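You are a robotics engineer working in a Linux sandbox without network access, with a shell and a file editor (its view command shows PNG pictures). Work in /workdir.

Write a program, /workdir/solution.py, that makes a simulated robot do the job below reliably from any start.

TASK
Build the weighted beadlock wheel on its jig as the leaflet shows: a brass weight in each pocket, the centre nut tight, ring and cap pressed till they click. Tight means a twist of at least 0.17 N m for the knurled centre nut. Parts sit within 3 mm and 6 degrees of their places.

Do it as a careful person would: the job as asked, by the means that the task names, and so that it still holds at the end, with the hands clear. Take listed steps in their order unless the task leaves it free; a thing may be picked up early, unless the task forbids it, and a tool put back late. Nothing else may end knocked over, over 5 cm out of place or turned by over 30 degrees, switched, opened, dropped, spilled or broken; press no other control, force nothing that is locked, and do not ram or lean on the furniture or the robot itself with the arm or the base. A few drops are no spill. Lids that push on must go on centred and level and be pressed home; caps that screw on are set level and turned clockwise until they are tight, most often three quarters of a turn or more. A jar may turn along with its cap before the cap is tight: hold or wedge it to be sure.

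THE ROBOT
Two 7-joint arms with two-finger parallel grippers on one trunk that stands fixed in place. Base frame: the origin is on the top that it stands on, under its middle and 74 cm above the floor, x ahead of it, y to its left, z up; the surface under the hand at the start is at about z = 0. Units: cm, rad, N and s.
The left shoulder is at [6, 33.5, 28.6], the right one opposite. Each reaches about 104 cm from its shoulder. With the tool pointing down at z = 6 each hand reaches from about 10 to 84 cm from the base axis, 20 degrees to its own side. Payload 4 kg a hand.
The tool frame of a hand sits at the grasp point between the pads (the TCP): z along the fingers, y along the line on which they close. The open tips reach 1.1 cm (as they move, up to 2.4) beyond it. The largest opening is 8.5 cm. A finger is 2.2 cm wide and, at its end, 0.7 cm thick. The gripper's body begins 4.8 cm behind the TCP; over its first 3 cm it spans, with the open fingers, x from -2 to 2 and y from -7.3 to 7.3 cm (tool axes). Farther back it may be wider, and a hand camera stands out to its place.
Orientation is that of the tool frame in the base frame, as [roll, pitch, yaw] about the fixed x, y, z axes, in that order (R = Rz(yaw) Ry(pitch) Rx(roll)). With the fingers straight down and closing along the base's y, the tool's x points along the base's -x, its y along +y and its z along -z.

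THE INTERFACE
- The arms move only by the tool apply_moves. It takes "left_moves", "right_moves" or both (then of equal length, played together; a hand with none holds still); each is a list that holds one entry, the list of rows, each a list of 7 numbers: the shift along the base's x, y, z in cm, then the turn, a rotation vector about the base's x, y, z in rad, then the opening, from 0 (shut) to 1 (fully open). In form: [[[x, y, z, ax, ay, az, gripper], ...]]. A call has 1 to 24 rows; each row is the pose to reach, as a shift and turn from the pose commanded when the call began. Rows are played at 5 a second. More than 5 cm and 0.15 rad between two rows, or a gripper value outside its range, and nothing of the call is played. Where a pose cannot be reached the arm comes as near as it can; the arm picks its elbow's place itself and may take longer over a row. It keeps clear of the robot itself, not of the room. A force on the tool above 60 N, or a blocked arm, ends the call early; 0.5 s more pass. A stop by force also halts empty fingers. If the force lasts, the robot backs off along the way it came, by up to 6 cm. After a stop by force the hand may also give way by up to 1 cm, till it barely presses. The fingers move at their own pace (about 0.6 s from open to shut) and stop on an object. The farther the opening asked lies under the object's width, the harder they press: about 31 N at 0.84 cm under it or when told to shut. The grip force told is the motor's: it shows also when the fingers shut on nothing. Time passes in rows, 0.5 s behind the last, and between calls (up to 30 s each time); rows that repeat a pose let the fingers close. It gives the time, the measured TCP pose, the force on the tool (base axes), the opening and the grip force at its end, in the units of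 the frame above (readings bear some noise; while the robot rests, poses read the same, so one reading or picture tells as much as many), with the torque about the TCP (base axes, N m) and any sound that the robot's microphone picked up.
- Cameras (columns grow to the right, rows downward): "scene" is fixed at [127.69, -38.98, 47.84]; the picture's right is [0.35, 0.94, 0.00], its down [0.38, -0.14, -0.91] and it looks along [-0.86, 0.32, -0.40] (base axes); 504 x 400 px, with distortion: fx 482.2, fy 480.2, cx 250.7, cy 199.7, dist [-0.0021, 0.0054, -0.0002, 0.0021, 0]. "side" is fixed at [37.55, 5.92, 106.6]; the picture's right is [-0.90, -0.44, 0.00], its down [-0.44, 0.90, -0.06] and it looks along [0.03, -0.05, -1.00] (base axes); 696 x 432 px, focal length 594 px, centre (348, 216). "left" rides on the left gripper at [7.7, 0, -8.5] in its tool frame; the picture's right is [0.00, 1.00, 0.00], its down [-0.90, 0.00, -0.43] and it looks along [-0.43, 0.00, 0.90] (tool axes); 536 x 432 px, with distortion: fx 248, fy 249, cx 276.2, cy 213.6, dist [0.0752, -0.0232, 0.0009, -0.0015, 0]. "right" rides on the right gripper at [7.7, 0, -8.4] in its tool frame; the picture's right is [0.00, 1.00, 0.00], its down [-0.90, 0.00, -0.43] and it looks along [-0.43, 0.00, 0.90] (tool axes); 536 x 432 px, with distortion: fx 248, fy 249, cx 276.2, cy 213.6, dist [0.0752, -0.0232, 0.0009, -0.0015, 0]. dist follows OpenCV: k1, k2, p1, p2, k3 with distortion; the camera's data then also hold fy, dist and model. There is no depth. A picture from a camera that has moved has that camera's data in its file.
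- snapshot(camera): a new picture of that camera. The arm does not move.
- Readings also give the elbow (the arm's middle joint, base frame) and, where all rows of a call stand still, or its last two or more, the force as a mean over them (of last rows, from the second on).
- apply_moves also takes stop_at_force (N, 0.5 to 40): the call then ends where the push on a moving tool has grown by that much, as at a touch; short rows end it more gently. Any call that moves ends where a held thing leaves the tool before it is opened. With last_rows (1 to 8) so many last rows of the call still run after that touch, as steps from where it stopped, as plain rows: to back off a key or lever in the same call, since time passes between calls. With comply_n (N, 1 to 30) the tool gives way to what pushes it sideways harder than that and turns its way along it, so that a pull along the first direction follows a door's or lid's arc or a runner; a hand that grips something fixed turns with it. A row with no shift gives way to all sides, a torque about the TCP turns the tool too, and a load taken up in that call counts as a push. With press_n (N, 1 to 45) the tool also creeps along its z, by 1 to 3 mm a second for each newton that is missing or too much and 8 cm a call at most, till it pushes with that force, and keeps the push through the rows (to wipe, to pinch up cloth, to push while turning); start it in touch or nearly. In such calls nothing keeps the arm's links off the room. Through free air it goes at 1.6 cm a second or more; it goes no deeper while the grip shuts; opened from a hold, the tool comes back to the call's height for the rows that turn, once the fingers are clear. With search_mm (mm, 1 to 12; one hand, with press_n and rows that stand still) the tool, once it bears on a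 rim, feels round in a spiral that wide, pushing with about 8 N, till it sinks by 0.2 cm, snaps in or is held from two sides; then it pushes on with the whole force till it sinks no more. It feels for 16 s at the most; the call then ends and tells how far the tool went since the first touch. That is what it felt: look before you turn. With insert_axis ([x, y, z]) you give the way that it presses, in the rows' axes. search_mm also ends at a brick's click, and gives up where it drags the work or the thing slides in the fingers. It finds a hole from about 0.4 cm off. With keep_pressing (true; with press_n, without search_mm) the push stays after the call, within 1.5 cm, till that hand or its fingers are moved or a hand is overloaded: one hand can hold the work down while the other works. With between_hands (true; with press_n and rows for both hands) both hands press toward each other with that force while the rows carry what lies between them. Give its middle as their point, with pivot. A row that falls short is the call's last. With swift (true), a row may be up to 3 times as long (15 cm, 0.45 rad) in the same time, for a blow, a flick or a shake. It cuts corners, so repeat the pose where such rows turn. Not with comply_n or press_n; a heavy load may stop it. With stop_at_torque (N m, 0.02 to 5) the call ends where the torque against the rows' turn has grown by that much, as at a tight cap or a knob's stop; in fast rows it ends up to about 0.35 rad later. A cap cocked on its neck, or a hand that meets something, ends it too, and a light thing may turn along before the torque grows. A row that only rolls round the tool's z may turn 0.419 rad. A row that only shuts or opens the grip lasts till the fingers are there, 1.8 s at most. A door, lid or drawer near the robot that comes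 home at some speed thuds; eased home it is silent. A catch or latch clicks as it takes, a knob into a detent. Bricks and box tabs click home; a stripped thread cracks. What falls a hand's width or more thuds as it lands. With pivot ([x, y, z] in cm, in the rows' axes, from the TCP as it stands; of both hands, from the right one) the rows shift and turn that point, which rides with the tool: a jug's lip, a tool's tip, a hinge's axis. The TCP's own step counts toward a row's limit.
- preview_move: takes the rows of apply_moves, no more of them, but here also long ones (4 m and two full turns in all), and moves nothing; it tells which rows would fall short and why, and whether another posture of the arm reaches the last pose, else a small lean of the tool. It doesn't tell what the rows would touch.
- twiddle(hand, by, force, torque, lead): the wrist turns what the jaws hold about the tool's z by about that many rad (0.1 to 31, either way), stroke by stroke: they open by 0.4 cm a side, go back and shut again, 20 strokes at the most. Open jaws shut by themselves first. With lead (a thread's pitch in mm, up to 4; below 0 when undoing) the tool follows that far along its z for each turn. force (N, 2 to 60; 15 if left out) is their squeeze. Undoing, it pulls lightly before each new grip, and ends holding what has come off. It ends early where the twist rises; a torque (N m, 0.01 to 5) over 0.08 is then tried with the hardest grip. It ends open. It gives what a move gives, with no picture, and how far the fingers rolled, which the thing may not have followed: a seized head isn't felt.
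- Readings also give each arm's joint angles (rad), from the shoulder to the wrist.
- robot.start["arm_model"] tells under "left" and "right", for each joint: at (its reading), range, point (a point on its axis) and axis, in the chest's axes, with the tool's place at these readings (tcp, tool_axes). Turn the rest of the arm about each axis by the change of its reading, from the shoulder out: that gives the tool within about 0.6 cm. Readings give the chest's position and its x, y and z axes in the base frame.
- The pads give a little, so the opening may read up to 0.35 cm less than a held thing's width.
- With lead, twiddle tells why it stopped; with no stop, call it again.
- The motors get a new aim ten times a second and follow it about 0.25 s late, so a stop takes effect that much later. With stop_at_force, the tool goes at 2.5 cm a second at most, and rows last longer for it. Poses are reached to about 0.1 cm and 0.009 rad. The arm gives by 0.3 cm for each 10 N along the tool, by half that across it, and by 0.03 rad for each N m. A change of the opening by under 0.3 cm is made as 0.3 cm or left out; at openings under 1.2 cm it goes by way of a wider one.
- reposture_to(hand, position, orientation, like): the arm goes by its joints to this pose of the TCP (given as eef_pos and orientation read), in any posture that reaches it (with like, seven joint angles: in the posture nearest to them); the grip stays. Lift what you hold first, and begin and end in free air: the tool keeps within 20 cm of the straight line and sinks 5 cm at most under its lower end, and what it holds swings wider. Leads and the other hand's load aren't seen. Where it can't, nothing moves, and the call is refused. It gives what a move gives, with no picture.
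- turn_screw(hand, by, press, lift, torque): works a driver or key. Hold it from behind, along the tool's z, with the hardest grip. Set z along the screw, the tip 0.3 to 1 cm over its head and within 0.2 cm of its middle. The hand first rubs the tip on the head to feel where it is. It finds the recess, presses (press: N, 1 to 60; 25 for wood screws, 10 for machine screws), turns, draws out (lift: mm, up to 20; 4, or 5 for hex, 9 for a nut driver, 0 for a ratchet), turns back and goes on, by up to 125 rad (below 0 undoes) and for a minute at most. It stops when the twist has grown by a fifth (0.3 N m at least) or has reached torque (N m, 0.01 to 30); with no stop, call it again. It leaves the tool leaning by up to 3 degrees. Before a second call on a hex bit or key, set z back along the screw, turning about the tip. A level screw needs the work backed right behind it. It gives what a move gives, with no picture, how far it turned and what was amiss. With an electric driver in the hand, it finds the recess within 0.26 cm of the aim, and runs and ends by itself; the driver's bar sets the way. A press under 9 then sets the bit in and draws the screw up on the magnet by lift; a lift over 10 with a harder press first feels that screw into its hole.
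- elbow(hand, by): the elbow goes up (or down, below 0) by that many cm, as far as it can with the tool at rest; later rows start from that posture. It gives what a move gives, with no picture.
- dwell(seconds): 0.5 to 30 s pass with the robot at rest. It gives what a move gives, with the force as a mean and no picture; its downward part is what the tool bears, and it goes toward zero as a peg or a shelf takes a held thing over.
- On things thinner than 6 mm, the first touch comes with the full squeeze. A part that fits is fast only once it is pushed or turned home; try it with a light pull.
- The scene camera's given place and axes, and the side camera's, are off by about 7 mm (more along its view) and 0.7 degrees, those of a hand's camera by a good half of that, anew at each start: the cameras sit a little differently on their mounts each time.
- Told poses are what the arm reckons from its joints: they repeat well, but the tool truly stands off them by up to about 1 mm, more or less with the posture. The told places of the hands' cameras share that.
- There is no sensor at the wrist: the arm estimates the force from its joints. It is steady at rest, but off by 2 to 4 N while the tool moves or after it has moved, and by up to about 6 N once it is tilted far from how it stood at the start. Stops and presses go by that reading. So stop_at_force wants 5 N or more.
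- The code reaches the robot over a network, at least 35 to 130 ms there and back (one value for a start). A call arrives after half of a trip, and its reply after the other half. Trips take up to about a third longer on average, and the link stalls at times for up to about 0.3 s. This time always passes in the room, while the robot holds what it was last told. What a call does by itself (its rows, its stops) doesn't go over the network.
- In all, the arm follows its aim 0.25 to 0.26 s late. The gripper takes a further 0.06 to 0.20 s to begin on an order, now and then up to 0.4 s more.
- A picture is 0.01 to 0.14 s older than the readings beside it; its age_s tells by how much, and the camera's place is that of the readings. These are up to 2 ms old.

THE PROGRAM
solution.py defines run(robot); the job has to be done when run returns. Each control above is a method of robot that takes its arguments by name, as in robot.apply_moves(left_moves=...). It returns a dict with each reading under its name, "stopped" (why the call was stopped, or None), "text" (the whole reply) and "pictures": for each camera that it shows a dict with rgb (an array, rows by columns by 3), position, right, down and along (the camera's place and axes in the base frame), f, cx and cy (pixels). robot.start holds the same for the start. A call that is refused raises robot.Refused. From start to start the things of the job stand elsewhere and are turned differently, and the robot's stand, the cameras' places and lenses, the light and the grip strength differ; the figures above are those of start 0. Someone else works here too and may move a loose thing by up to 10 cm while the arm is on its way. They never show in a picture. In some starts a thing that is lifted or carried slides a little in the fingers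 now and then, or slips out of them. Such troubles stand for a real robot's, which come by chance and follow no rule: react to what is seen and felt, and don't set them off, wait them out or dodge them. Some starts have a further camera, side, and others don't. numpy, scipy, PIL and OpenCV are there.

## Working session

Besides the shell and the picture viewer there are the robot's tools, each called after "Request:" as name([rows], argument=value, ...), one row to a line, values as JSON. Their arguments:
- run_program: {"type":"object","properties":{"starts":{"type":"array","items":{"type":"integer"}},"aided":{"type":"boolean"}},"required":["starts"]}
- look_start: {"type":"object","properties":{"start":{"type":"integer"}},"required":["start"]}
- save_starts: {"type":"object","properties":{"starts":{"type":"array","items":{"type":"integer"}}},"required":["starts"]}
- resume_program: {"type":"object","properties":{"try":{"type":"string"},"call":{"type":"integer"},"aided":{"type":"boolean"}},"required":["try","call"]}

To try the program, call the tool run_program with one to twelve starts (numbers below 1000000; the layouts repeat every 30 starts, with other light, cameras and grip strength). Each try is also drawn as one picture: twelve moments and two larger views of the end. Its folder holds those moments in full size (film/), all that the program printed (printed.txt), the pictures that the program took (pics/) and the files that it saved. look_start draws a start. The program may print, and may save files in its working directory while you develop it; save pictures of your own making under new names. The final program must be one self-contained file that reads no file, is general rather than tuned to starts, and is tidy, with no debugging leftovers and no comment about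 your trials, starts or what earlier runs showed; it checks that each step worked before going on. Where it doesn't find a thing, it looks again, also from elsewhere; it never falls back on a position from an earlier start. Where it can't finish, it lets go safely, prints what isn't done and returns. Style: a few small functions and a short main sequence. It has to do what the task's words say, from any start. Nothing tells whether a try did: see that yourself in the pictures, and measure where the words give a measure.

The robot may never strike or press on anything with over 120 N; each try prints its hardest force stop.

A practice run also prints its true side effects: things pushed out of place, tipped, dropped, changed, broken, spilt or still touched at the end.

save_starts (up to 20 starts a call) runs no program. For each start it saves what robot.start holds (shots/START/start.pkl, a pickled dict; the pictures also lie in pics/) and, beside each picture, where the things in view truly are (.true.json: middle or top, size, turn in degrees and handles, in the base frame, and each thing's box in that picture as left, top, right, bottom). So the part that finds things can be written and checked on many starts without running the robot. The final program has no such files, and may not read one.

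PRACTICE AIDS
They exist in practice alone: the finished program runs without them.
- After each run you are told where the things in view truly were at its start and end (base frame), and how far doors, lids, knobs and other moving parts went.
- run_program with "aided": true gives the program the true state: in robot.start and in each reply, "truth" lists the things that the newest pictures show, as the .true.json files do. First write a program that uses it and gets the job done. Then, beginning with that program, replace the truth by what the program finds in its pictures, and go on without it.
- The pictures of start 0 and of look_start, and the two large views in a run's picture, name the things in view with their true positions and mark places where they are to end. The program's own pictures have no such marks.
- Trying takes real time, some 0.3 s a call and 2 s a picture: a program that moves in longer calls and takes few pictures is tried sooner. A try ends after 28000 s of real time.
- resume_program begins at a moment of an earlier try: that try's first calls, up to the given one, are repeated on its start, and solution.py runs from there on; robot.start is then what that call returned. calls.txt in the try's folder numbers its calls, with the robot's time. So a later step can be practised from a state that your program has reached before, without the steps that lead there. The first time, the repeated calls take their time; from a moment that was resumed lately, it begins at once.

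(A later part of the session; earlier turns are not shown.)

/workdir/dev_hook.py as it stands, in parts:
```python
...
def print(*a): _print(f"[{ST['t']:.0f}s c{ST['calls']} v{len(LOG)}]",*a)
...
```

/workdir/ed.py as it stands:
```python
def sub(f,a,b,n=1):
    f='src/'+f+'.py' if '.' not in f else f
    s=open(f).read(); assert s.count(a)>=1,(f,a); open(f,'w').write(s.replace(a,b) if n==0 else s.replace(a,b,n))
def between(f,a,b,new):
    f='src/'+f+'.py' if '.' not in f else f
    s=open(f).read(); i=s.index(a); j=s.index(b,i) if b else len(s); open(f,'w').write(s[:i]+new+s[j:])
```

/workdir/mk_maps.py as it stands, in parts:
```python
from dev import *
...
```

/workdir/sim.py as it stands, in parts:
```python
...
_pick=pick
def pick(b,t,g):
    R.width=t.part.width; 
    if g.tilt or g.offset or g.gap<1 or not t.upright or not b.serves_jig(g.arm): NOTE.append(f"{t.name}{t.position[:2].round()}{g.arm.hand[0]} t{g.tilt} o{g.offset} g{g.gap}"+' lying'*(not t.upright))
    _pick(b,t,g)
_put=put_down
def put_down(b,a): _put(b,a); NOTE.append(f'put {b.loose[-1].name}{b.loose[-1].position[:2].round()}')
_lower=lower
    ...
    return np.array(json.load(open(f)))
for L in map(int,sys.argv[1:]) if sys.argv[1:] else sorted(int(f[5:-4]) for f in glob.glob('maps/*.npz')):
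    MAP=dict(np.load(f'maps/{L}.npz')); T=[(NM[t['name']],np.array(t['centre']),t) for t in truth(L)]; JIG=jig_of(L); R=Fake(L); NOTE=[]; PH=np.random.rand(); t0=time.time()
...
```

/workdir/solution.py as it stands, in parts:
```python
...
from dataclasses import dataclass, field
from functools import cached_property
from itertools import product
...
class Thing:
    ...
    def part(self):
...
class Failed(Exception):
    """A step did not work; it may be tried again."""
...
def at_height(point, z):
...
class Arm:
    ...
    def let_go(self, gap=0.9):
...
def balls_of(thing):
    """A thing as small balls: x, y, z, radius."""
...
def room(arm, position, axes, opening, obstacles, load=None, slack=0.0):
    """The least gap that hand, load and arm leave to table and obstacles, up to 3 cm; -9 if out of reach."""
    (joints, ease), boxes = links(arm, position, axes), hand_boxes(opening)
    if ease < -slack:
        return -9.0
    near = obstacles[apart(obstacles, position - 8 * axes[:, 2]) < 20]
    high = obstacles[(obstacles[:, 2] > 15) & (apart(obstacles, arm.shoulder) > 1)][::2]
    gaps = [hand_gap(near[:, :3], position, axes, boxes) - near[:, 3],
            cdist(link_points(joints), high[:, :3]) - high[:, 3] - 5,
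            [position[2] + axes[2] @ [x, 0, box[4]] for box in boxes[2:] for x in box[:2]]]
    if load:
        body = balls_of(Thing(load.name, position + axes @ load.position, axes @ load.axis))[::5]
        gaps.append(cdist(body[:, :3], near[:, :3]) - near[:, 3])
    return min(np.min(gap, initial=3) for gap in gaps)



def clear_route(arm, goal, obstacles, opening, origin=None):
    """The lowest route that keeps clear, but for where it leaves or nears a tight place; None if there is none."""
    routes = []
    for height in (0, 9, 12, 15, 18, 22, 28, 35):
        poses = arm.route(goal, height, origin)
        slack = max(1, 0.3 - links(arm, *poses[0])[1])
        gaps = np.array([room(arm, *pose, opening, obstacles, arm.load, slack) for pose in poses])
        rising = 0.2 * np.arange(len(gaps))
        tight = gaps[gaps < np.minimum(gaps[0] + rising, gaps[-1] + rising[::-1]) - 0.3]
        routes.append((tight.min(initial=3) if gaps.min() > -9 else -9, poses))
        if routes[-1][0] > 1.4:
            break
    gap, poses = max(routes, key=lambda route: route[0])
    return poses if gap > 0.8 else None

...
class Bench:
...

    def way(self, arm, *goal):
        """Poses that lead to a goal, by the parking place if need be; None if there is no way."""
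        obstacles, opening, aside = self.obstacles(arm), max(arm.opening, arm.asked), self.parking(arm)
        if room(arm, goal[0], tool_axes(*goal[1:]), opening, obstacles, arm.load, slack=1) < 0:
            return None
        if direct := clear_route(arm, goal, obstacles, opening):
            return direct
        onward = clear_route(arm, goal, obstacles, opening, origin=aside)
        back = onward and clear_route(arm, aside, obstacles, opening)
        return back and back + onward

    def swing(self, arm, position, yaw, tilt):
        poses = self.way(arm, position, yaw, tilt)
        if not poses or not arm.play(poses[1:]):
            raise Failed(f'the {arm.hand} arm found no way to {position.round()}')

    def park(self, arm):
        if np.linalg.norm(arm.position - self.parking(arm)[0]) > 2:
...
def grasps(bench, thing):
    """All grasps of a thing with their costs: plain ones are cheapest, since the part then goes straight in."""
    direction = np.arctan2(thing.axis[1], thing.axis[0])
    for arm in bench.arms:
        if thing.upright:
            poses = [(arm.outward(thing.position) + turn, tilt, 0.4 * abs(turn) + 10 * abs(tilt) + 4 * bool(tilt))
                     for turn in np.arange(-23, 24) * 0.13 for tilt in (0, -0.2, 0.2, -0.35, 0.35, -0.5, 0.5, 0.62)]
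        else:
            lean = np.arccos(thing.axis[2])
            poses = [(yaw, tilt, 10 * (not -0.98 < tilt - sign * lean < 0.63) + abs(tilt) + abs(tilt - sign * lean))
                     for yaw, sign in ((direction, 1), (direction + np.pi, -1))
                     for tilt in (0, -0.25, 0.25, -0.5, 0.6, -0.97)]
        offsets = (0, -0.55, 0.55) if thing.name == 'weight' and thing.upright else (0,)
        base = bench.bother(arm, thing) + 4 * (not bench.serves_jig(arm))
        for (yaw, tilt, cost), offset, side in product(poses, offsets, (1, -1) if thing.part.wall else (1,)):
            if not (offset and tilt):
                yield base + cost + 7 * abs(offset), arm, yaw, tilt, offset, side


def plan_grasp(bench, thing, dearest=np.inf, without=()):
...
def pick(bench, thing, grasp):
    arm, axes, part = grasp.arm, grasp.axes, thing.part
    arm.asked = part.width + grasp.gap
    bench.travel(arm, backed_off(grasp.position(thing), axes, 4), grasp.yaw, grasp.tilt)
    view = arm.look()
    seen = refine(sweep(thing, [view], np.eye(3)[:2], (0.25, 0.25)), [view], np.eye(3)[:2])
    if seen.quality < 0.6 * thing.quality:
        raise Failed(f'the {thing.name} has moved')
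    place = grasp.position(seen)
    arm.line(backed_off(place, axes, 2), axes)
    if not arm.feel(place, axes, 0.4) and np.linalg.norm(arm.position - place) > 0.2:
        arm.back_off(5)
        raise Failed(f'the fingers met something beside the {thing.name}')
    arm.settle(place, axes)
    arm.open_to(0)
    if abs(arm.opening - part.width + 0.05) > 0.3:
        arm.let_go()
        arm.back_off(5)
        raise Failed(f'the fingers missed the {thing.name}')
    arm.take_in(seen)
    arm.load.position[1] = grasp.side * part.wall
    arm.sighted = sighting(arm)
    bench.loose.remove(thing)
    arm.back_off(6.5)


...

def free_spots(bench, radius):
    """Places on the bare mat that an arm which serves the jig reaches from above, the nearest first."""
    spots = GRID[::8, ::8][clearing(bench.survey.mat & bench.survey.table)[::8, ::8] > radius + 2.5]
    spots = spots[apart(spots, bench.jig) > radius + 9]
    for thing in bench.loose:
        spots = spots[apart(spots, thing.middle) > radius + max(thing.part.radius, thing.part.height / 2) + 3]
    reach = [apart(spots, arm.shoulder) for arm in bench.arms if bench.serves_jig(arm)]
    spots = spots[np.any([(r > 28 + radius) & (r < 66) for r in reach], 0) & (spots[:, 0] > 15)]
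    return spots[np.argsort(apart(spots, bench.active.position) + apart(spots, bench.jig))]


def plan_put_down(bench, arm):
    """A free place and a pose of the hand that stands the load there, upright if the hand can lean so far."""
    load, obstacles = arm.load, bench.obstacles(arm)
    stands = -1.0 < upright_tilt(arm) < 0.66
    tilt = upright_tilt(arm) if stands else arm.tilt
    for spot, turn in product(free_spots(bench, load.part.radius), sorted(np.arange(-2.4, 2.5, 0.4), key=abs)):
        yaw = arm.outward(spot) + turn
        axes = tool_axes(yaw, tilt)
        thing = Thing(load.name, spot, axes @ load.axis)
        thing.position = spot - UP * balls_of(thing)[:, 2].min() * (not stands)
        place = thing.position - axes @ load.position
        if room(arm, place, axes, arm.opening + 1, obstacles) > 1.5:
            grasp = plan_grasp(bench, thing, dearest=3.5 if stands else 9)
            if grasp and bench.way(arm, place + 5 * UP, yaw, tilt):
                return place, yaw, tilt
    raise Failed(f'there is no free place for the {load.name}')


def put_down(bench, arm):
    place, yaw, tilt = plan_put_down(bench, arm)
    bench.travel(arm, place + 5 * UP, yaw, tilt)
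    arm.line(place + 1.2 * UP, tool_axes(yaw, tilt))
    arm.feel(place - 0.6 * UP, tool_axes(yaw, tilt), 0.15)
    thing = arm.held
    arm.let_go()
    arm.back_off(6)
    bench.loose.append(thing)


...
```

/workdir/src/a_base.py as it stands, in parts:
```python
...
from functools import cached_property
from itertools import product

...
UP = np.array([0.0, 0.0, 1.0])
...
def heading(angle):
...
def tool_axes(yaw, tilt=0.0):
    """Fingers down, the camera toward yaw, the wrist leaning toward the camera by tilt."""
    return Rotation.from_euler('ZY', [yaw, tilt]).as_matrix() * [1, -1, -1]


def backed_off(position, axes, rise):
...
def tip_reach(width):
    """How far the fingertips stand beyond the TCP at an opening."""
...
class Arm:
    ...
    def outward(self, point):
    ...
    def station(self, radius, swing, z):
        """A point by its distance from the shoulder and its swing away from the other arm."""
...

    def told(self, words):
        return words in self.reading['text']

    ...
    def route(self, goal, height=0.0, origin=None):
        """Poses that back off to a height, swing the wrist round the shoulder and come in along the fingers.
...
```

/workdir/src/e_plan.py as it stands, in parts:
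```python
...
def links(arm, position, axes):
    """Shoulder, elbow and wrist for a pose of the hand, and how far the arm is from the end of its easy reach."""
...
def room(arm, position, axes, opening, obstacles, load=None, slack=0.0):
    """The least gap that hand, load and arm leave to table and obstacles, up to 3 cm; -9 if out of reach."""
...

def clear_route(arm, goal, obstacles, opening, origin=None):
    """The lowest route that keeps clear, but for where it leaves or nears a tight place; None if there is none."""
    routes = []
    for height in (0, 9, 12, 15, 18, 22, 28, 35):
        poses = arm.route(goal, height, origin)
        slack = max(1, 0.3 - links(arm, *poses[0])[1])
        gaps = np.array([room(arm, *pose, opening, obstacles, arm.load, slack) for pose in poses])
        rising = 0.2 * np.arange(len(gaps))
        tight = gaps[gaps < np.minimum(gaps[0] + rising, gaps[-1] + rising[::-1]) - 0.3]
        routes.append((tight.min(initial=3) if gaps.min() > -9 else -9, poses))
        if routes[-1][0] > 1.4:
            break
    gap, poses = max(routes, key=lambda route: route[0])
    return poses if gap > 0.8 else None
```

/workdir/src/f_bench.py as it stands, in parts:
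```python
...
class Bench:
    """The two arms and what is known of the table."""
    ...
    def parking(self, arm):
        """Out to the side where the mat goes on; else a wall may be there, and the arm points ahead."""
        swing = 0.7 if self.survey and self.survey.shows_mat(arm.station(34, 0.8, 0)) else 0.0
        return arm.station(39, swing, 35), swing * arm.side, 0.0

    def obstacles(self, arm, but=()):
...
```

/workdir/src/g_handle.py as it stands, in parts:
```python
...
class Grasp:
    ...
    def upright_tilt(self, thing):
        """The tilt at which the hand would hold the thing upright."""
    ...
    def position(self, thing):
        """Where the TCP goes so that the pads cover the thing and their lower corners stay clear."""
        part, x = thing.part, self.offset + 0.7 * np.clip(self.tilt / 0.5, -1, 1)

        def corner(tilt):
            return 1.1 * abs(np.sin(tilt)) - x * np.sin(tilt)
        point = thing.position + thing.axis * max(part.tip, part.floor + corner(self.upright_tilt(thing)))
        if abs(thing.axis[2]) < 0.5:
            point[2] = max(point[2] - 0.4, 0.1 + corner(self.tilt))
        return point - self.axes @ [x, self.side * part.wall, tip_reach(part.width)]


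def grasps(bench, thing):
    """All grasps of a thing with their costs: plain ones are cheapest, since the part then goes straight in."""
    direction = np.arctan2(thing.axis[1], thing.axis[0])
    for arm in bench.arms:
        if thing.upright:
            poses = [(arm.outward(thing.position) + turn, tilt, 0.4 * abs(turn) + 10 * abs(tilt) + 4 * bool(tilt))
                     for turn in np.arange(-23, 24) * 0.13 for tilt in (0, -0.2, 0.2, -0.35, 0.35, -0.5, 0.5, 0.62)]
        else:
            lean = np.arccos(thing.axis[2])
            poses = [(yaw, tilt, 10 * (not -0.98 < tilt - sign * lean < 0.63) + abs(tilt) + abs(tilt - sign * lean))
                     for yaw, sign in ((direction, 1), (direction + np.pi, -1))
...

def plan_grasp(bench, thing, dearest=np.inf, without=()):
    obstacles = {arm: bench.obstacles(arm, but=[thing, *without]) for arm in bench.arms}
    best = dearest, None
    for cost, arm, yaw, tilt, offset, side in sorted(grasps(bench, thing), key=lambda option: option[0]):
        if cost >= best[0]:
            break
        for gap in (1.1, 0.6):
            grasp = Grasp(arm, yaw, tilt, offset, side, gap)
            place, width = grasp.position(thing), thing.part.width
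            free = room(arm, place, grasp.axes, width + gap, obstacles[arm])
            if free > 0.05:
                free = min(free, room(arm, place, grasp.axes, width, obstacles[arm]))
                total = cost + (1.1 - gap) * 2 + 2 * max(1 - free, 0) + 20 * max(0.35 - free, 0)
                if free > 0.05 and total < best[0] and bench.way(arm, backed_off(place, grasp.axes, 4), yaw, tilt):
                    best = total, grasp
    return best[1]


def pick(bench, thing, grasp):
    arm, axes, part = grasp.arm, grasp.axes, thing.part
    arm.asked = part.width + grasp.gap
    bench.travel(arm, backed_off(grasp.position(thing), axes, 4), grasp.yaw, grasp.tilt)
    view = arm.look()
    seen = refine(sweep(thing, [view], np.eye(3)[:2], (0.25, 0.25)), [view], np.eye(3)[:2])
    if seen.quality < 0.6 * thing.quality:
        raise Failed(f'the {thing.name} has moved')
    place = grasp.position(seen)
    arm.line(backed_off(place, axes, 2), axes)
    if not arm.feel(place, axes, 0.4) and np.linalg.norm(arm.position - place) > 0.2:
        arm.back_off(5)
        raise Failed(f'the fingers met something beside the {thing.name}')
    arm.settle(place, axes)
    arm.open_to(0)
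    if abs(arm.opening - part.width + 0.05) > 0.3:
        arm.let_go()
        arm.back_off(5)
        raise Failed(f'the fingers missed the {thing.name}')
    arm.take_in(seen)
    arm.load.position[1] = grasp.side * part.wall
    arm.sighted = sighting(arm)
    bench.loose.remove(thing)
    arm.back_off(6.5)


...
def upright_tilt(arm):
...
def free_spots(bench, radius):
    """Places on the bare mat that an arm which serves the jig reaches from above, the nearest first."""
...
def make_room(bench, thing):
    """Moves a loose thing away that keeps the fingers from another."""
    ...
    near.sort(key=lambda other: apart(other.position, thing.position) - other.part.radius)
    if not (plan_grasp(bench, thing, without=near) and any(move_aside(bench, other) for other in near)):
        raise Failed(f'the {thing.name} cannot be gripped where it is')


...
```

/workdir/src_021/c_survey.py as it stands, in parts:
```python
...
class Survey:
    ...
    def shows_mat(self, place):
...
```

```bash
cd /workdir && cat > t_pd.py <<'E'
import sys; sys.argv=['x','24']
s=open('sim.py').read()
s=s.replace("for L in map(int","""_ppd=plan_put_down
def plan_put_down(b,a):
    try: return _ppd(b,a)
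    except Failed:
        load=a.load; tilt=upright_tilt(a); o=b.obstacles(a); print(a.hand,a.position,a.yaw,a.tilt,'tilt',tilt,load.position,load.axis); n=0; out=[]
        for spot in free_spots(b,.5):
            for turn in np.arange(-2.4,2.5,.4):
                yaw=a.outward(spot)+turn; ax=tool_axes(yaw,tilt); place=spot-ax@load.position
                r=room(a,place,ax,2,o)
                if r>-9: out.append((r,*spot[:2],turn))
        out.sort(reverse=True); print(len(out)); print(np.array(out[:6]))
        r,x,y,turn=out[0]; spot=np.array([x,y,0]); yaw=a.outward(spot)+turn; ax=tool_axes(yaw,tilt); place=spot-ax@load.position
        for org in (None,b.parking(a)):
          for h in (0,15,28):
            P=a.route((place+5*UP,yaw,tilt),h,org); print(h,np.array([links(a,*p)[1] for p in P]).round(1)); print('  ',np.array([room(a,*p,2,o,load,9) for p in P]).round(1))
        sys.exit()
for L in map(int""")
exec(s)
E
python3 t_pd.py
```

```text
== 24 [ 20.43 -15.04] right [ 35.29 -16.3    9.21] -0.6826780789275537 0.6 tilt -0.9707963267948966 [-0.38  0.    3.64] [ 0.83 -0.   -0.56]
343
[[ 1.45 58.   16.   -1.2 ]
 [ 1.45 54.   22.   -1.2 ]
 [ 1.45 48.   30.   -1.2 ]
 [ 1.45 48.   28.   -1.2 ]
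 [ 1.45 62.   34.   -0.8 ]
 [ 1.45 58.   20.   -1.2 ]]
0 [2.2 2.2 2.3 2.3 2.4 2.4 2.3 2.3 2.2 2.2 2.1 2.1 2.1 2.  2.  1.9 1.9 1.8 1.8 1.7 1.7 1.6 1.6 1.5 1.5 1.4 1.3 1.3 1.2 1.2 1.1 1.1 1.1 1.  1.  0.9 0.9 0.8 0.8 0.8 0.7 0.7 0.7 0.7 0.6 0.6 0.6 0.5 0.5
 0.4]
   [ 1.4  0.8  0.2 -0.3 -0.7 -1.3 -1.6 -1.7 -1.7 -1.8 -2.3 -2.4 -2.4 -2.3 -2.8 -2.7 -2.8 -2.7 -2.7 -2.8 -2.7 -2.8 -2.8 -2.7 -2.7 -2.8 -2.8 -2.7 -2.7 -2.7 -2.8 -2.8 -2.7 -2.8 -2.8 -2.8 -2.8 -2.7 -2.8
 -2.7 -2.5 -1.8 -0.7  0.3  1.3  1.4  1.3  1.5  2.   2.9]
15 [2.2 2.2 2.3 2.4 2.4 2.4 2.4 2.4 2.3 2.3 2.3 2.2 2.2 2.2 2.1 2.1 2.1 2.  2.  2.  1.9 1.9 1.9 1.8 1.8 1.7 1.7 1.7 1.6 1.6 1.5 1.5 1.5 1.4 1.4 1.4 1.3 1.3 1.2 1.2 1.2 1.1 1.1 1.1 1.  1.  1.  0.9 0.9
 0.9 0.8 0.8 0.8 0.8 0.8 0.7 0.7 0.7 0.7 0.7 0.6 0.6 0.6 0.6 0.6 0.6 0.6 0.5 0.5 0.4 0.4]
   [ 1.4  1.4  1.6  1.6  1.7  1.2  0.7  0.2 -0.1 -0.6 -1.3 -1.6 -1.5 -1.5 -1.7 -1.6 -1.7 -1.8 -2.2 -2.3 -2.5 -2.3 -2.4 -2.6 -2.6 -2.7 -2.7 -2.7 -2.7 -2.7 -2.7 -2.7 -2.8 -2.8 -2.7 -2.7 -2.8 -2.8 -2.8
 -2.8 -2.7 -2.7 -2.6 -2.8 -2.7 -2.6 -2.4 -2.1 -1.8 -1.6 -1.1 -0.6 -0.4 -0.2  0.3  1.   0.7  0.6  0.7  1.   1.5  2.1  2.9  2.8  2.8  2.7  2.7  2.7  2.8  2.8  2.9]
28 [ 2.2  2.3  2.3  2.4  2.4  2.4  2.4  2.4  2.4  2.4  2.4  2.3  2.3  2.3  2.3  2.2  2.2  2.2  2.2  2.1  2.1  2.1  2.1  2.   2.   2.   2.   1.9  1.9  1.9  1.9  1.8  1.8  1.8  1.8  1.8  1.7  1.7  1.7
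  1.7  1.6  1.6  1.6  1.6  1.6  1.5  1.5  1.5  1.3  1.1  0.9  0.7  0.5  0.3  0.1 -0.1 -0.2 -0.4 -0.6 -0.7 -0.9 -1.  -1.2 -1.3 -1.5 -1.6 -1.8 -1.9 -2.1 -2.2 -2.4 -2.5 -2.6 -2.8 -2.9 -3.1 -3.2 -3.3
 -3.5 -3.6 -3.8 -3.9 -4.  -4.2 -4.3 -4.5 -4.7 -4.1 -3.6 -3.1 -2.6 -2.1 -1.6 -1.1 -0.6 -0.2  0.3  0.7  0.7  0.7  0.7  0.6  0.6  0.6  0.6  0.5  0.5  0.4  0.4]
   [ 1.4  1.4  1.5  1.5  1.6  1.7  1.8  1.9  2.1  2.2  2.3  1.8  1.4  1.1  1.   1.3  1.5  1.7  2.   2.2  1.4  1.   0.9  0.9  0.6  0.2 -0.  -0.7 -0.8 -0.9 -1.  -1.  -0.9 -0.9 -1.  -1.1 -1.1 -1.1 -1.1
 -1.1 -1.  -0.9 -0.8 -0.8 -0.9 -1.1 -1.  -0.8 -0.8 -1.  -0.9 -1.1 -0.9 -1.1 -0.7 -0.7 -1.7 -3.  -4.4 -4.9 -5.7 -7.4 -6.9 -8.  -7.4 -7.5 -7.6 -7.8 -7.  -7.1 -7.1 -7.7 -6.9 -5.6 -5.7 -4.  -2.7 -2.4
 -4.2 -4.1 -5.5 -6.9 -8.3 -9.4 -9.6 -8.6 -7.2 -8.1 -8.4 -7.8 -6.8 -5.8 -4.9 -3.7 -2.3 -1.   0.3  1.3  2.2  1.9  1.9  1.9  2.   2.1  2.2  2.3  2.5  2.7  2.9]
0 [0.9 1.1 1.3 1.5 1.7 1.9 2.1 2.3 2.5 2.7 2.9 2.8 2.8 2.8 2.8 2.7 2.7 2.7 2.6 2.6 2.6 2.5 2.5 2.5 2.4 2.4 2.4 2.3 2.3 2.2 2.2 2.2 2.1 2.1 2.  2.  1.9 1.9 1.9 1.8 1.8 1.7 1.7 1.6 1.6 1.5 1.5 1.5 1.4
 1.4 1.3 1.3 1.2 1.2 1.2 1.1 1.1 1.  0.9 0.9 0.9 0.8 0.8 0.7 0.7 0.7 0.6 0.6 0.6 0.5 0.5 0.5 0.5 0.5 0.5 0.4 0.4 0.4 0.4 0.4 0.4]
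   [ 3.   3.   3.   3.   3.   3.   3.   3.   3.   3.   3.   3.   3.   3.   3.   3.   3.   3.   3.   3.   3.   3.   3.   3.   3.   3.   2.6  1.9  1.5  1.  -0.  -0.9 -1.5 -1.9 -1.6 -1.9 -1.7 -2.  -1.9
 -2.2 -2.5 -2.5 -2.4 -2.5 -2.4 -2.6 -2.7 -2.7 -2.8 -2.8 -2.8 -2.8 -2.8 -2.8 -2.7 -2.7 -2.8 -2.8 -2.8 -2.8 -2.8 -2.7 -2.8 -2.8 -2.8 -2.8 -2.7 -2.8 -2.7 -2.7 -2.6 -2.6 -1.9 -1.2 -0.7  0.4  1.   1.
  1.4  2.   2.9]
15 [0.9 1.1 1.3 1.5 1.6 1.8 2.  2.2 2.4 2.5 2.7 2.8 2.8 2.8 2.8 2.7 2.7 2.7 2.6 2.6 2.6 2.5 2.5 2.5 2.4 2.4 2.4 2.4 2.3 2.3 2.2 2.2 2.2 2.1 2.1 2.1 2.  2.  2.  1.9 1.9 1.8 1.8 1.8 1.7 1.7 1.6 1.6 1.6
 1.5 1.5 1.5 1.4 1.4 1.4 1.3 1.3 1.3 1.2 1.2 1.2 1.1 1.1 1.1 1.  1.  1.  1.  0.9 0.9 0.9 0.9 0.9 0.8 0.8 0.8 0.8 0.8 0.7 0.7 0.7 0.7 0.7 0.7 0.7 0.6 0.6 0.6 0.6 0.6 0.6 0.6 0.5 0.5 0.4 0.4]
   [ 3.   3.   3.   3.   3.   3.   3.   3.   3.   3.   3.   3.   3.   3.   3.   3.   3.   3.   3.   3.   3.   3.   3.   3.   3.   3.   3.   3.   2.6  1.7  1.1  0.7  0.1 -0.6 -1.1 -0.8 -1.  -1.1 -1.1
 -1.1 -1.3 -1.4 -1.7 -1.8 -1.8 -1.9 -1.9 -2.  -1.8 -1.8 -2.  -1.8 -2.  -1.9 -1.8 -2.  -2.2 -2.3 -2.4 -2.5 -2.4 -2.5 -2.5 -2.8 -2.6 -2.6 -2.8 -2.7 -2.8 -2.7 -2.8 -2.7 -2.6 -2.7 -2.1 -1.8 -1.  -1.
 -0.8 -0.3  0.5  0.3  0.2  0.3  0.6  1.2  2.   2.9  2.8  2.8  2.7  2.7  2.7  2.8  2.8  2.9]
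28 [ 0.9  1.1  1.3  1.4  1.6  1.8  2.   2.1  2.3  2.5  2.6  2.8  2.8  2.8  2.8  2.7  2.7  2.7  2.7  2.6  2.6  2.6  2.6  2.5  2.5  2.5  2.4  2.4  2.4  2.4  2.3  2.3  2.3  2.3  2.2  2.2  2.2  2.1  2.1
  2.1  2.1  2.   2.   2.   1.9  1.9  1.9  1.9  1.8  1.8  1.8  1.7  1.7  1.7  1.7  1.6  1.6  1.6  1.6  1.5  1.5  1.5  1.5  1.5  1.4  1.4  1.4  1.4  1.4  1.3  1.3  1.3  1.3  1.3  1.2  1.2  1.2  1.2
  1.2  1.2  1.1  0.8  0.6  0.4  0.1 -0.1 -0.4 -0.6 -0.8 -1.1 -1.3 -1.6 -1.8 -2.1 -2.3 -2.6 -2.8 -3.1 -3.3 -3.6 -3.9 -4.1 -4.4 -4.7 -4.1 -3.6 -3.1 -2.6 -2.1 -1.6 -1.1 -0.6 -0.2  0.3  0.7  0.7  0.7
  0.7  0.6  0.6  0.6  0.6  0.5  0.5  0.4  0.4]
   [ 3.   3.   3.   3.   3.   3.   3.   3.   3.   3.   3.   3.   3.   3.   3.   3.   3.   3.   3.   3.   3.   3.   3.   3.   3.   3.   3.   3.   3.   3.   3.   3.   3.   2.8  2.4  2.1  1.4  1.   1.
  0.9  0.9  0.9  0.8  0.8  0.8  0.7  0.6  0.5  0.5  0.5  0.4  0.4  0.4  0.3  0.2  0.2  0.2  0.5  0.2 -0.  -0.1 -0.  -0.1 -0.1  0.1 -0.  -0.2 -0.1 -0.4 -0.2 -0.2  0.5  1.4  2.2  2.3  2.   1.8  1.2
 -2.  -2.4 -2.7 -4.1 -4.2 -5.9 -4.5 -4.1 -4.7 -4.5 -4.6 -4.7 -4.2 -3.3 -2.3 -1.6 -1.1 -2.5 -4.  -5.4 -6.9 -8.3 -9.5 -9.7 -8.6 -7.2 -8.1 -8.4 -7.8 -6.8 -5.8 -4.9 -3.7 -2.3 -1.   0.3  1.3  2.2  1.9
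  1.9  1.9  2.   2.1  2.2  2.3  2.5  2.7  2.9]
```

```bash
cd /workdir && python3 - <<'E'
from ed import *
between('f_bench','    def way(','    def swing','''    def way(self, arm, *goal):
        """Poses that lead to a goal, if need be by the parking place or with the hand set upright; None if none do."""
        obstacles, opening = self.obstacles(arm), max(arm.opening, arm.asked)
        stops = [None, (at_height(arm.position, 14), arm.yaw, 0), self.parking(arm),
                 (at_height(goal[0], 14), goal[1], 0), goal]

        @cache
        def way_to(stop):
            position, yaw, tilt = stops[stop]
            if room(arm, position, tool_axes(yaw, tilt), opening, obstacles, arm.load, slack=1) > 0:
                for before in range(stop):
                    begin = way_to(before) if before else []
                    if begin is not None and (end := clear_route(arm, stops[stop], obstacles, opening, stops[before])):
                        return begin + end
        return way_to(4)

''')
sub('a_base','from functools import cached_property','from functools import cache, cached_property')
sub('e_plan','for height in (0, 9, 12, 15, 18, 22, 28, 35):','for height in (0, 10, 14, 18, 24, 33):')
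sub('e_plan','[position[2] + axes[2] @ [x, 0, box[4]] for box','[2 * (position[2] + axes[2] @ [x, 0, box[4]]) - 0.3 for box')
between('g_handle','def plan_put_down','def put_down','''def plan_put_down(bench, arm):
    """A free place and a pose of the hand that stands the load there, upright if the hand can lean so far."""
    load, obstacles = arm.load, bench.obstacles(arm)
    stands = stands_up(load.name, upright_tilt(arm))
    tilt = np.clip(upright_tilt(arm), *leans(load.name)) if stands else arm.tilt
    for spot, turn in product(free_spots(bench, load.part.radius), sorted(np.arange(-2.4, 2.5, 0.4), key=abs)):
        yaw = arm.outward(spot) + turn
        axes = tool_axes(yaw, tilt)
        thing = Thing(load.name, spot, axes @ load.axis)
        thing.position = spot - UP * balls_of(thing)[:, 2].min()
        place = thing.position - axes @ load.position
        if room(arm, place, axes, arm.opening + 1, obstacles) > 1.5:
            thing = Thing(load.name, spot) if stands else thing
            if plan_grasp(bench, thing, dearest=3.5 if stands else 9) and bench.way(arm, place + 5 * UP, yaw, tilt):
                return thing, place, yaw, tilt
    raise Failed(f'there is no free place for the {load.name}')


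''')
sub('g_handle','''    place, yaw, tilt = plan_put_down(bench, arm)''','''    thing, place, yaw, tilt = plan_put_down(bench, arm)''')
sub('g_handle','''    thing = arm.held
    arm.let_go()''','''    arm.let_go()''')
sub('g_handle','''def free_spots(''','''def leans(name):
    """How far the hand may lean to set a part down; a weight rights itself from a small tilt."""
    return (-0.75, 0.62) if name == 'weight' else (-0.98, 0.66)


def stands_up(name, tilt):
    return abs(np.clip(tilt, *leans(name)) - tilt) < (0.24 if name == 'weight' else 0.02)


def free_spots(''')
sub('g_handle','''10 * (not -0.98 < tilt - sign * lean < 0.63) + abs(tilt) + abs(tilt - sign * lean))''','''10 * (not stands_up(thing.name, tilt - sign * lean)) + abs(tilt))''')
sub('g_handle','for tilt in (0, -0.25, 0.25, -0.5, 0.6, -0.97)]','for tilt in (0, -0.25, 0.25, -0.5, 0.62, -0.75, -0.95)]')
E
timeout 570 python3 sim.py 24 7; cat src/*.py dev_hook.py > solution.py
```

```text
(no output)
```

```bash
cd /workdir; pgrep -af sim.py; grep -n "def way" -A 18 src/f_bench.py | head -24; grep -n "def stands_up" src/g_handle.py; cat > t_slow.py <<'E'
import faulthandler,sys; faulthandler.dump_traceback_later(60,exit=True)
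sys.argv=['x']+sys.argv[1:]
exec(open('sim.py').read().replace("_pick(b,t,g)\n","_pick(b,t,g); print(t.name,round(time.time()-t0),end='; ',flush=True)\n"))
E
python3 -u t_slow.py 24 2>&1 | grep -v numpy | cut -c1-400 | head -24
```

```text
35:    def way(self, arm, *goal):
36-        """Poses that lead to a goal, if need be by the parking place or with the hand set upright; None if none do."""
37-        obstacles, opening = self.obstacles(arm), max(arm.opening, arm.asked)
38-        stops = [None, (at_height(arm.position, 14), arm.yaw, 0), self.parking(arm),
39-                 (at_height(goal[0], 14), goal[1], 0), goal]
40-
41-        @cache
42:        def way_to(stop):
43-            position, yaw, tilt = stops[stop]
44-            if room(arm, position, tool_axes(yaw, tilt), opening, obstacles, arm.load, slack=1) > 0:
45-                for before in range(stop):
46-                    begin = way_to(before) if before else []
47-                    if begin is not None and (end := clear_route(arm, stops[stop], obstacles, opening, stops[before])):
48-                        return begin + end
49-        return way_to(4)
50-
51-    def swing(self, arm, position, yaw, tilt):
52-        poses = self.way(arm, position, yaw, tilt)
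53-        if not poses or not arm.play(poses[1:]):
54-            raise Failed(f'the {arm.hand} arm found no way to {position.round()}')
55-
56-    def park(self, arm):
57-        if np.linalg.norm(arm.position - self.parking(arm)[0]) > 2:
58-            arm.asked = 4.0
123:def stands_up(name, tilt):
== 24 [ 20.43 -15.04] hub 2; Timeout (0:01:00)!
Thread 0x00007f0b1b6a1780 (most recent call first):
  File "src/e_plan.py", line 81 in room
  File "src/e_plan.py", line 96 in clear_route
  File "src/f_bench.py", line 47 in way_to
  File "src/f_bench.py", line 46 in way_to
  File "src/f_bench.py", line 49 in way
  File "src/g_handle.py", line 69 in plan_grasp
  File "src/g_handle.py", line 151 in plan_put_down
  File "src/g_handle.py", line 157 in put_down
  File "<string>", line 44 in put_down
  File "src/g_handle.py", line 177 in fetch
  File "src/h_build.py", line 181 in build
  File "src/h_build.py", line 195 in persist
  File "src/h_build.py", line 209 in run
  File "<string>", line 60 in <module>
  File "/workdir/t_slow.py", line 3 in <module>
```

```bash
cd /workdir && python3 - <<'E'
from ed import *
between('e_plan','def clear_route',None,'''def clear_route(arm, goal, obstacles, opening, origin=None):
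    """The lowest route that keeps clear, but for where it leaves or nears a tight place; None if there is none."""
    def gap(pose):
        return room(arm, *pose, opening, obstacles, arm.load, slack)

    routes = [arm.route(goal, height, origin) for height in (0, 9, 12, 15, 19, 23, 28, 35)]
    slack = max(1, 0.3 - links(arm, *routes[0][0])[1])
    first, last = gap(routes[0][0]), gap(routes[0][-1])
    for margin, poses in product((1.4, 0.8), routes):
        rising = 0.2 * np.arange(len(poses)) - 0.3
        needed = np.minimum(np.minimum(first + rising, last + rising[::-1]), margin)
        if all(gap(poses[i]) > needed[i] for i in np.argsort(np.arange(len(poses)) * 0.618 % 1)):
            return poses
''')
sub('a_base',"    return Rotation.from_euler('ZY', [yaw, tilt]).as_matrix() * [1, -1, -1]\n","""    c, s, upright, leaning = np.cos(yaw), np.sin(yaw), np.cos(tilt), np.sin(tilt)
    return np.array([[c * upright, s, -c * leaning], [s * upright, -c, -s * leaning], [-leaning, 0, -upright]])
""")
between('g_handle','def plan_grasp','def pick','''def clear_grasps(bench, thing, dearest=np.inf, without=()):
    """The grasps that leave room, the best first; one that leaves little counts as dearer."""
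    obstacles = {arm: bench.obstacles(arm, but=[thing, *without]) for arm in bench.arms}
    queue = [(cost + 2 * (1.1 - gap), i, gap, False, option) for i, (cost, *option) in enumerate(grasps(bench, thing))
             for gap in (1.1, 0.6)]
    heapify(queue)
    while queue and queue[0][0] < dearest:
        cost, i, gap, checked, option = heappop(queue)
        grasp = Grasp(*option, gap)
        if checked:
            yield grasp
        elif (free := grasp.room(thing, obstacles[grasp.arm])) > 0.05:
            heappush(queue, (cost + 2 * max(1 - free, 0) + 20 * max(0.35 - free, 0), i, gap, True, option))


def plan_grasp(bench, thing):
    return next((grasp for grasp in islice(clear_grasps(bench, thing), 40)
                 if bench.way(grasp.arm, grasp.hover(thing), grasp.yaw, grasp.tilt)), None)


''')
sub('g_handle','''        return point - self.axes @ [x, self.side * part.wall, tip_reach(part.width)]
''','''        return point - self.axes @ [x, self.side * part.wall, tip_reach(part.width)]

    def hover(self, thing):
        return backed_off(self.position(thing), self.axes, 4)

    def room(self, thing, obstacles):
        """The least gap with the fingers open, shut and on their way in."""
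        place, width, least = self.position(thing), thing.part.width, 3
        for position, opening in (place, width + self.gap), (place, width), (self.hover(thing), width + self.gap):
            if least > 0:
                least = min(least, room(self.arm, position, self.axes, opening, obstacles))
        return least
''')
sub('g_handle','backed_off(grasp.position(thing), axes, 4)','grasp.hover(thing)')
sub('g_handle','if plan_grasp(bench, thing, dearest=3.5 if stands else 9) and bench.way','if any(clear_grasps(bench, thing, 3.5 if stands else 9)) and bench.way')
sub('g_handle','(plan_grasp(bench, thing, without=near) and','(any(clear_grasps(bench, thing, without=near)) and')
sub('a_base','from itertools import product','from heapq import heapify, heappop, heappush\nfrom itertools import islice, product')
E
python3 - <<'E'
exec(open('/workdir/src/a_base.py').read())
print(abs(tool_axes(.7,.3)-Rotation.from_euler('ZY',[.7,.3]).as_matrix()*[1,-1,-1]).max())
E
timeout 280 python3 -u sim.py 24 7 | cut -c1-700
```

```text
2.220446049250313e-16
== 24 [ 20.43 -15.04] Trying again: the right arm found no way to [ 36. -58.  35.].
Trying again: the right arm found no way to [ 36. -58.  35.].
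Trying again: the right arm found no way to [ 36. -58.  35.].
Trying again: the right arm found no way to [ 36. -58.  35.].
Trying again: the right arm found no way to [ 36. -58.  35.].
Stopped, as the right arm found no way to [ 36. -58.  35.]. Not done: weight, plate, tyre, outer rim, ring, nut, cap.
run(R)
         ~~~^^^
  File "src/h_build.py", line 215, in run
    bench.park(arm)
    ~~~~~~~~~~^^^^^
  File "src/f_bench.py", line 59, in park
    self.swing(arm, *self.parking(arm))
    ~~~~~~~~~~^^^^^^^^^^^^^^^^^^^^^^^^^
  File "src/f_bench.py", line 54, in swing
    raise Failed(f'the {arm.hand} arm found no way to {position.round()}')
Failed: the right arm found no way to [ 36. -58.  35.]
```

```bash
cd /workdir && cat > t_pd.py <<'E'
import sys; sys.argv=['x']+sys.argv[1:]
s=open('sim.py').read()
s=s.replace("for L in map(int","""_sw=Bench.swing
def sw(b,a,*goal):
    try: return _sw(b,a,*goal)
    except Failed:
        o=b.obstacles(a); print(NOTE[-3:]); print(a.hand,a.position,a.yaw,a.tilt,goal,a.load and a.load.name)
        for h in (0,15,28):
            P=a.route(goal,h)[::3]; print(h,np.array([links(a,*p)[1] for p in P]).round(1)); print('  ',np.array([room(a,*p,4,o,a.load,9) for p in P]).round(1))
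        sys.exit()
Bench.swing=sw
for L in map(int""")
exec(s)
E
timeout 200 python3 t_pd.py 24 | cut -c1-330
```

```text
== 24 [ 20.43 -15.04] ['put weight[ 30. -12.]', 'weight[ 30. -12.]r t0.62 o0 g1.1 lying', 'put weight[58. 18.]']
right [50.76 18.16  8.24] -0.022353619314758964 -0.7499999999999998 (array([ 35.83, -58.32,  35.  ]), -0.7, 0.0) None
0 [0.2 0.4 0.6 0.8 1.1 1.3 1.5 1.7 1.8 2.  2.1 2.3 2.4 2.5 2.6 2.7 2.8 2.9 2.3 1.8 1.3]
   [ 1.5 -1.9 -2.8 -2.8 -2.7 -2.7 -2.8 -2.7 -2.7 -2.4 -2.2 -1.8 -1.8 -1.4  1.9  3.   3.   3.   3.   3.   3. ]
15 [0.2 0.4 0.6 0.8 0.9 1.1 1.3 1.4 1.6 1.7 1.8 2.  2.1 2.2 2.4 2.5 2.6 2.7 2.8 2.6 2.1 1.7 1.2]
   [ 1.5  1.6  1.8 -0.7 -2.  -2.4 -2.6 -2.3 -2.4 -1.9 -1.9 -1.8 -1.7 -0.9 -1.1 -0.9  2.7  3.   3.   3.   3.   3.   3. ]
28 [0.2 0.5 0.7 0.8 0.8 0.9 0.9 1.  1.1 1.2 1.3 1.5 1.6 1.7 1.8 1.9 2.  2.1 2.2 2.3 2.4 2.5 2.6 2.4 2.1 1.8 1.4 1.1]
   [ 1.5  2.   3.   3.   3.   3.   3.   3.   3.   0.5 -0.4 -0.3  0.   0.3  0.6  0.9  1.2  1.6  1.8  2.2  2.9  3.   3.   3.   3.   3.   3.   3. ]
```

```bash
cd /workdir && python3 - <<'E'
from ed import *
between('f_bench','''        """Poses that lead to a goal''','''        @cache''','''        """Poses that lead to a goal, if need be by stops with the hand upright or drawn in high; None if none do."""
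        obstacles, opening = self.obstacles(arm), max(arm.opening, arm.asked)
        stops = [None, (at_height(arm.position, 14), arm.yaw, 0), arm.drawn_in(arm.outward(arm.position)),
                 arm.drawn_in(arm.outward(goal[0])), (at_height(goal[0], 14), goal[1], 0), goal]

''')
sub('f_bench','return way_to(4)','return way_to(len(stops) - 1)')
sub('f_bench','''        swing = 0.7 if self.survey and self.survey.shows_mat(arm.station(34, 0.8, 0)) else 0.0
        return arm.station(39, swing, 35), swing * arm.side, 0.0
''','''        return arm.drawn_in(0.7 * arm.side * bool(self.survey and self.survey.shows_mat(arm.station(34, 0.8, 0))))
''')
sub('a_base','''    def told(''','''    def drawn_in(self, direction):
        """A pose high over everything on the table."""
        return at_height(self.shoulder + 39 * heading(direction), 35), direction, 0.0

    def told(''')
E
(timeout 500 python3 -u sim.py 24 7 0 | cut -c1-800) & (timeout 500 python3 -u sim.py 25 8 5 1 > /tmp/b.txt); wait; cut -c1-600 /tmp/b.txt
```

```text
== 24 [ 20.43 -15.04] The wheel is built.
   hub[ 34. -45.]r t0 o0 g1.1 | put hub[ 38. -24.] | disc[ 15. -23.]l t-0.2 o0 g1.1 | put disc[ 32. -12.] | weight[ 7. 18.]r t0 o0 g1.1 | put weight[28.  2.] | weight[17. 16.]r t0 o0 g1.1 | put weight[ 30. -10.] | weight[ 6. -4.]l t0.35 o0 g1.1 | put weight[ 30. -12.] | weight[22. -7.]l t-0.25 o0 g1.1 lying | put weight[ 30. -12.] | weight[ 30. -12.]r t0.62 o0 g1.1 lying | put weight[40. 16.] | outer rim[ 30. -54.]r t0 o0 g1.1 | put outer rim[ 34. -14.] | ring[ 28. -35.]l t-0.2 o0 g1.1 | put ring[ 32. -12.] | nut[ 16. -40.]l t-0.35 o0 g1.1 | put nut[ 32. -14.] | 971s cpu 24
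== 7 [20.42 -4.99] The wheel is built.
   disc[ 21. -42.]r t0.35 o0 g1.1 | put disc[ 22. -18.] | weight[21. 35.]l t0.35 o0 g1.1 | put weight[22. 26.] | weight[24. 32.]l t0.35 o0 g1.1 | put weight[26.  4.] | weight[7. 2.]l t0.5 o0 g1.1 | put weight[26.  4.] | nut[ 18. -31.]l t0.2 o0 g1.1 | put nut[ 20. -16.] | 778s cpu 16
== 0 [45.03 -4.49] The wheel is built.
   put weight[ 52. -12.] | weight[ 9. -0.]r t0.2 o0 g1.1 | put weight[18. -2.] | cap[85.  6.]l t-0.5 o0 g1.1 | put cap[60.  2.] | 631s cpu 12
== 25 [25.62 -5.05] The wheel is built.
   hub[ 24. -31.]r t0.35 o0 g1.1 | put hub[ 26. -24.] | put weight[ 30. -14.] | weight[23. 32.]l t0.35 o0 g1.1 | put weight[26. 20.] | plate[16. 29.]l t0.5 o0 g1.1 | put plate[20. 22.] | outer rim[  8. -44.]r t0.5 o0 g1.1 | put outer rim[ 20. -20.] | nut[31. -9.]r t0.35 o0 g1.1 | put nut[ 36. -10.] | cap[28.  1.]l t-0.35 o0 g1.1 | put cap[36. -2.] | 864s cpu 17
== 8 [30.39 10.03] The wheel is built.
   weight[25. 44.]l t0.2 o0 g1.1 | put weight[28. 28.] | plate[18. 41.]l t0.5 o0 g1.1 | put plate[40. 20.] | 680s cpu 11
== 5 [30.46 -4.99] The wheel is built.
   weight[30. -7.]r t0 o0.55 g1.1 | put weight[ 24. -12.] | 596s cpu 10
== 1 [ 30.53 -15.02] The wheel is built.
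   cap[ 19. -42.]r t0.35 o0 g1.1 | put cap[ 24. -30.] | 624s cpu 10
```

```bash
cd /workdir && cat src/*.py dev_hook.py > solution.py && python3 -c "import ast;ast.parse(open('solution.py').read())"
```

```text
(no output)
```

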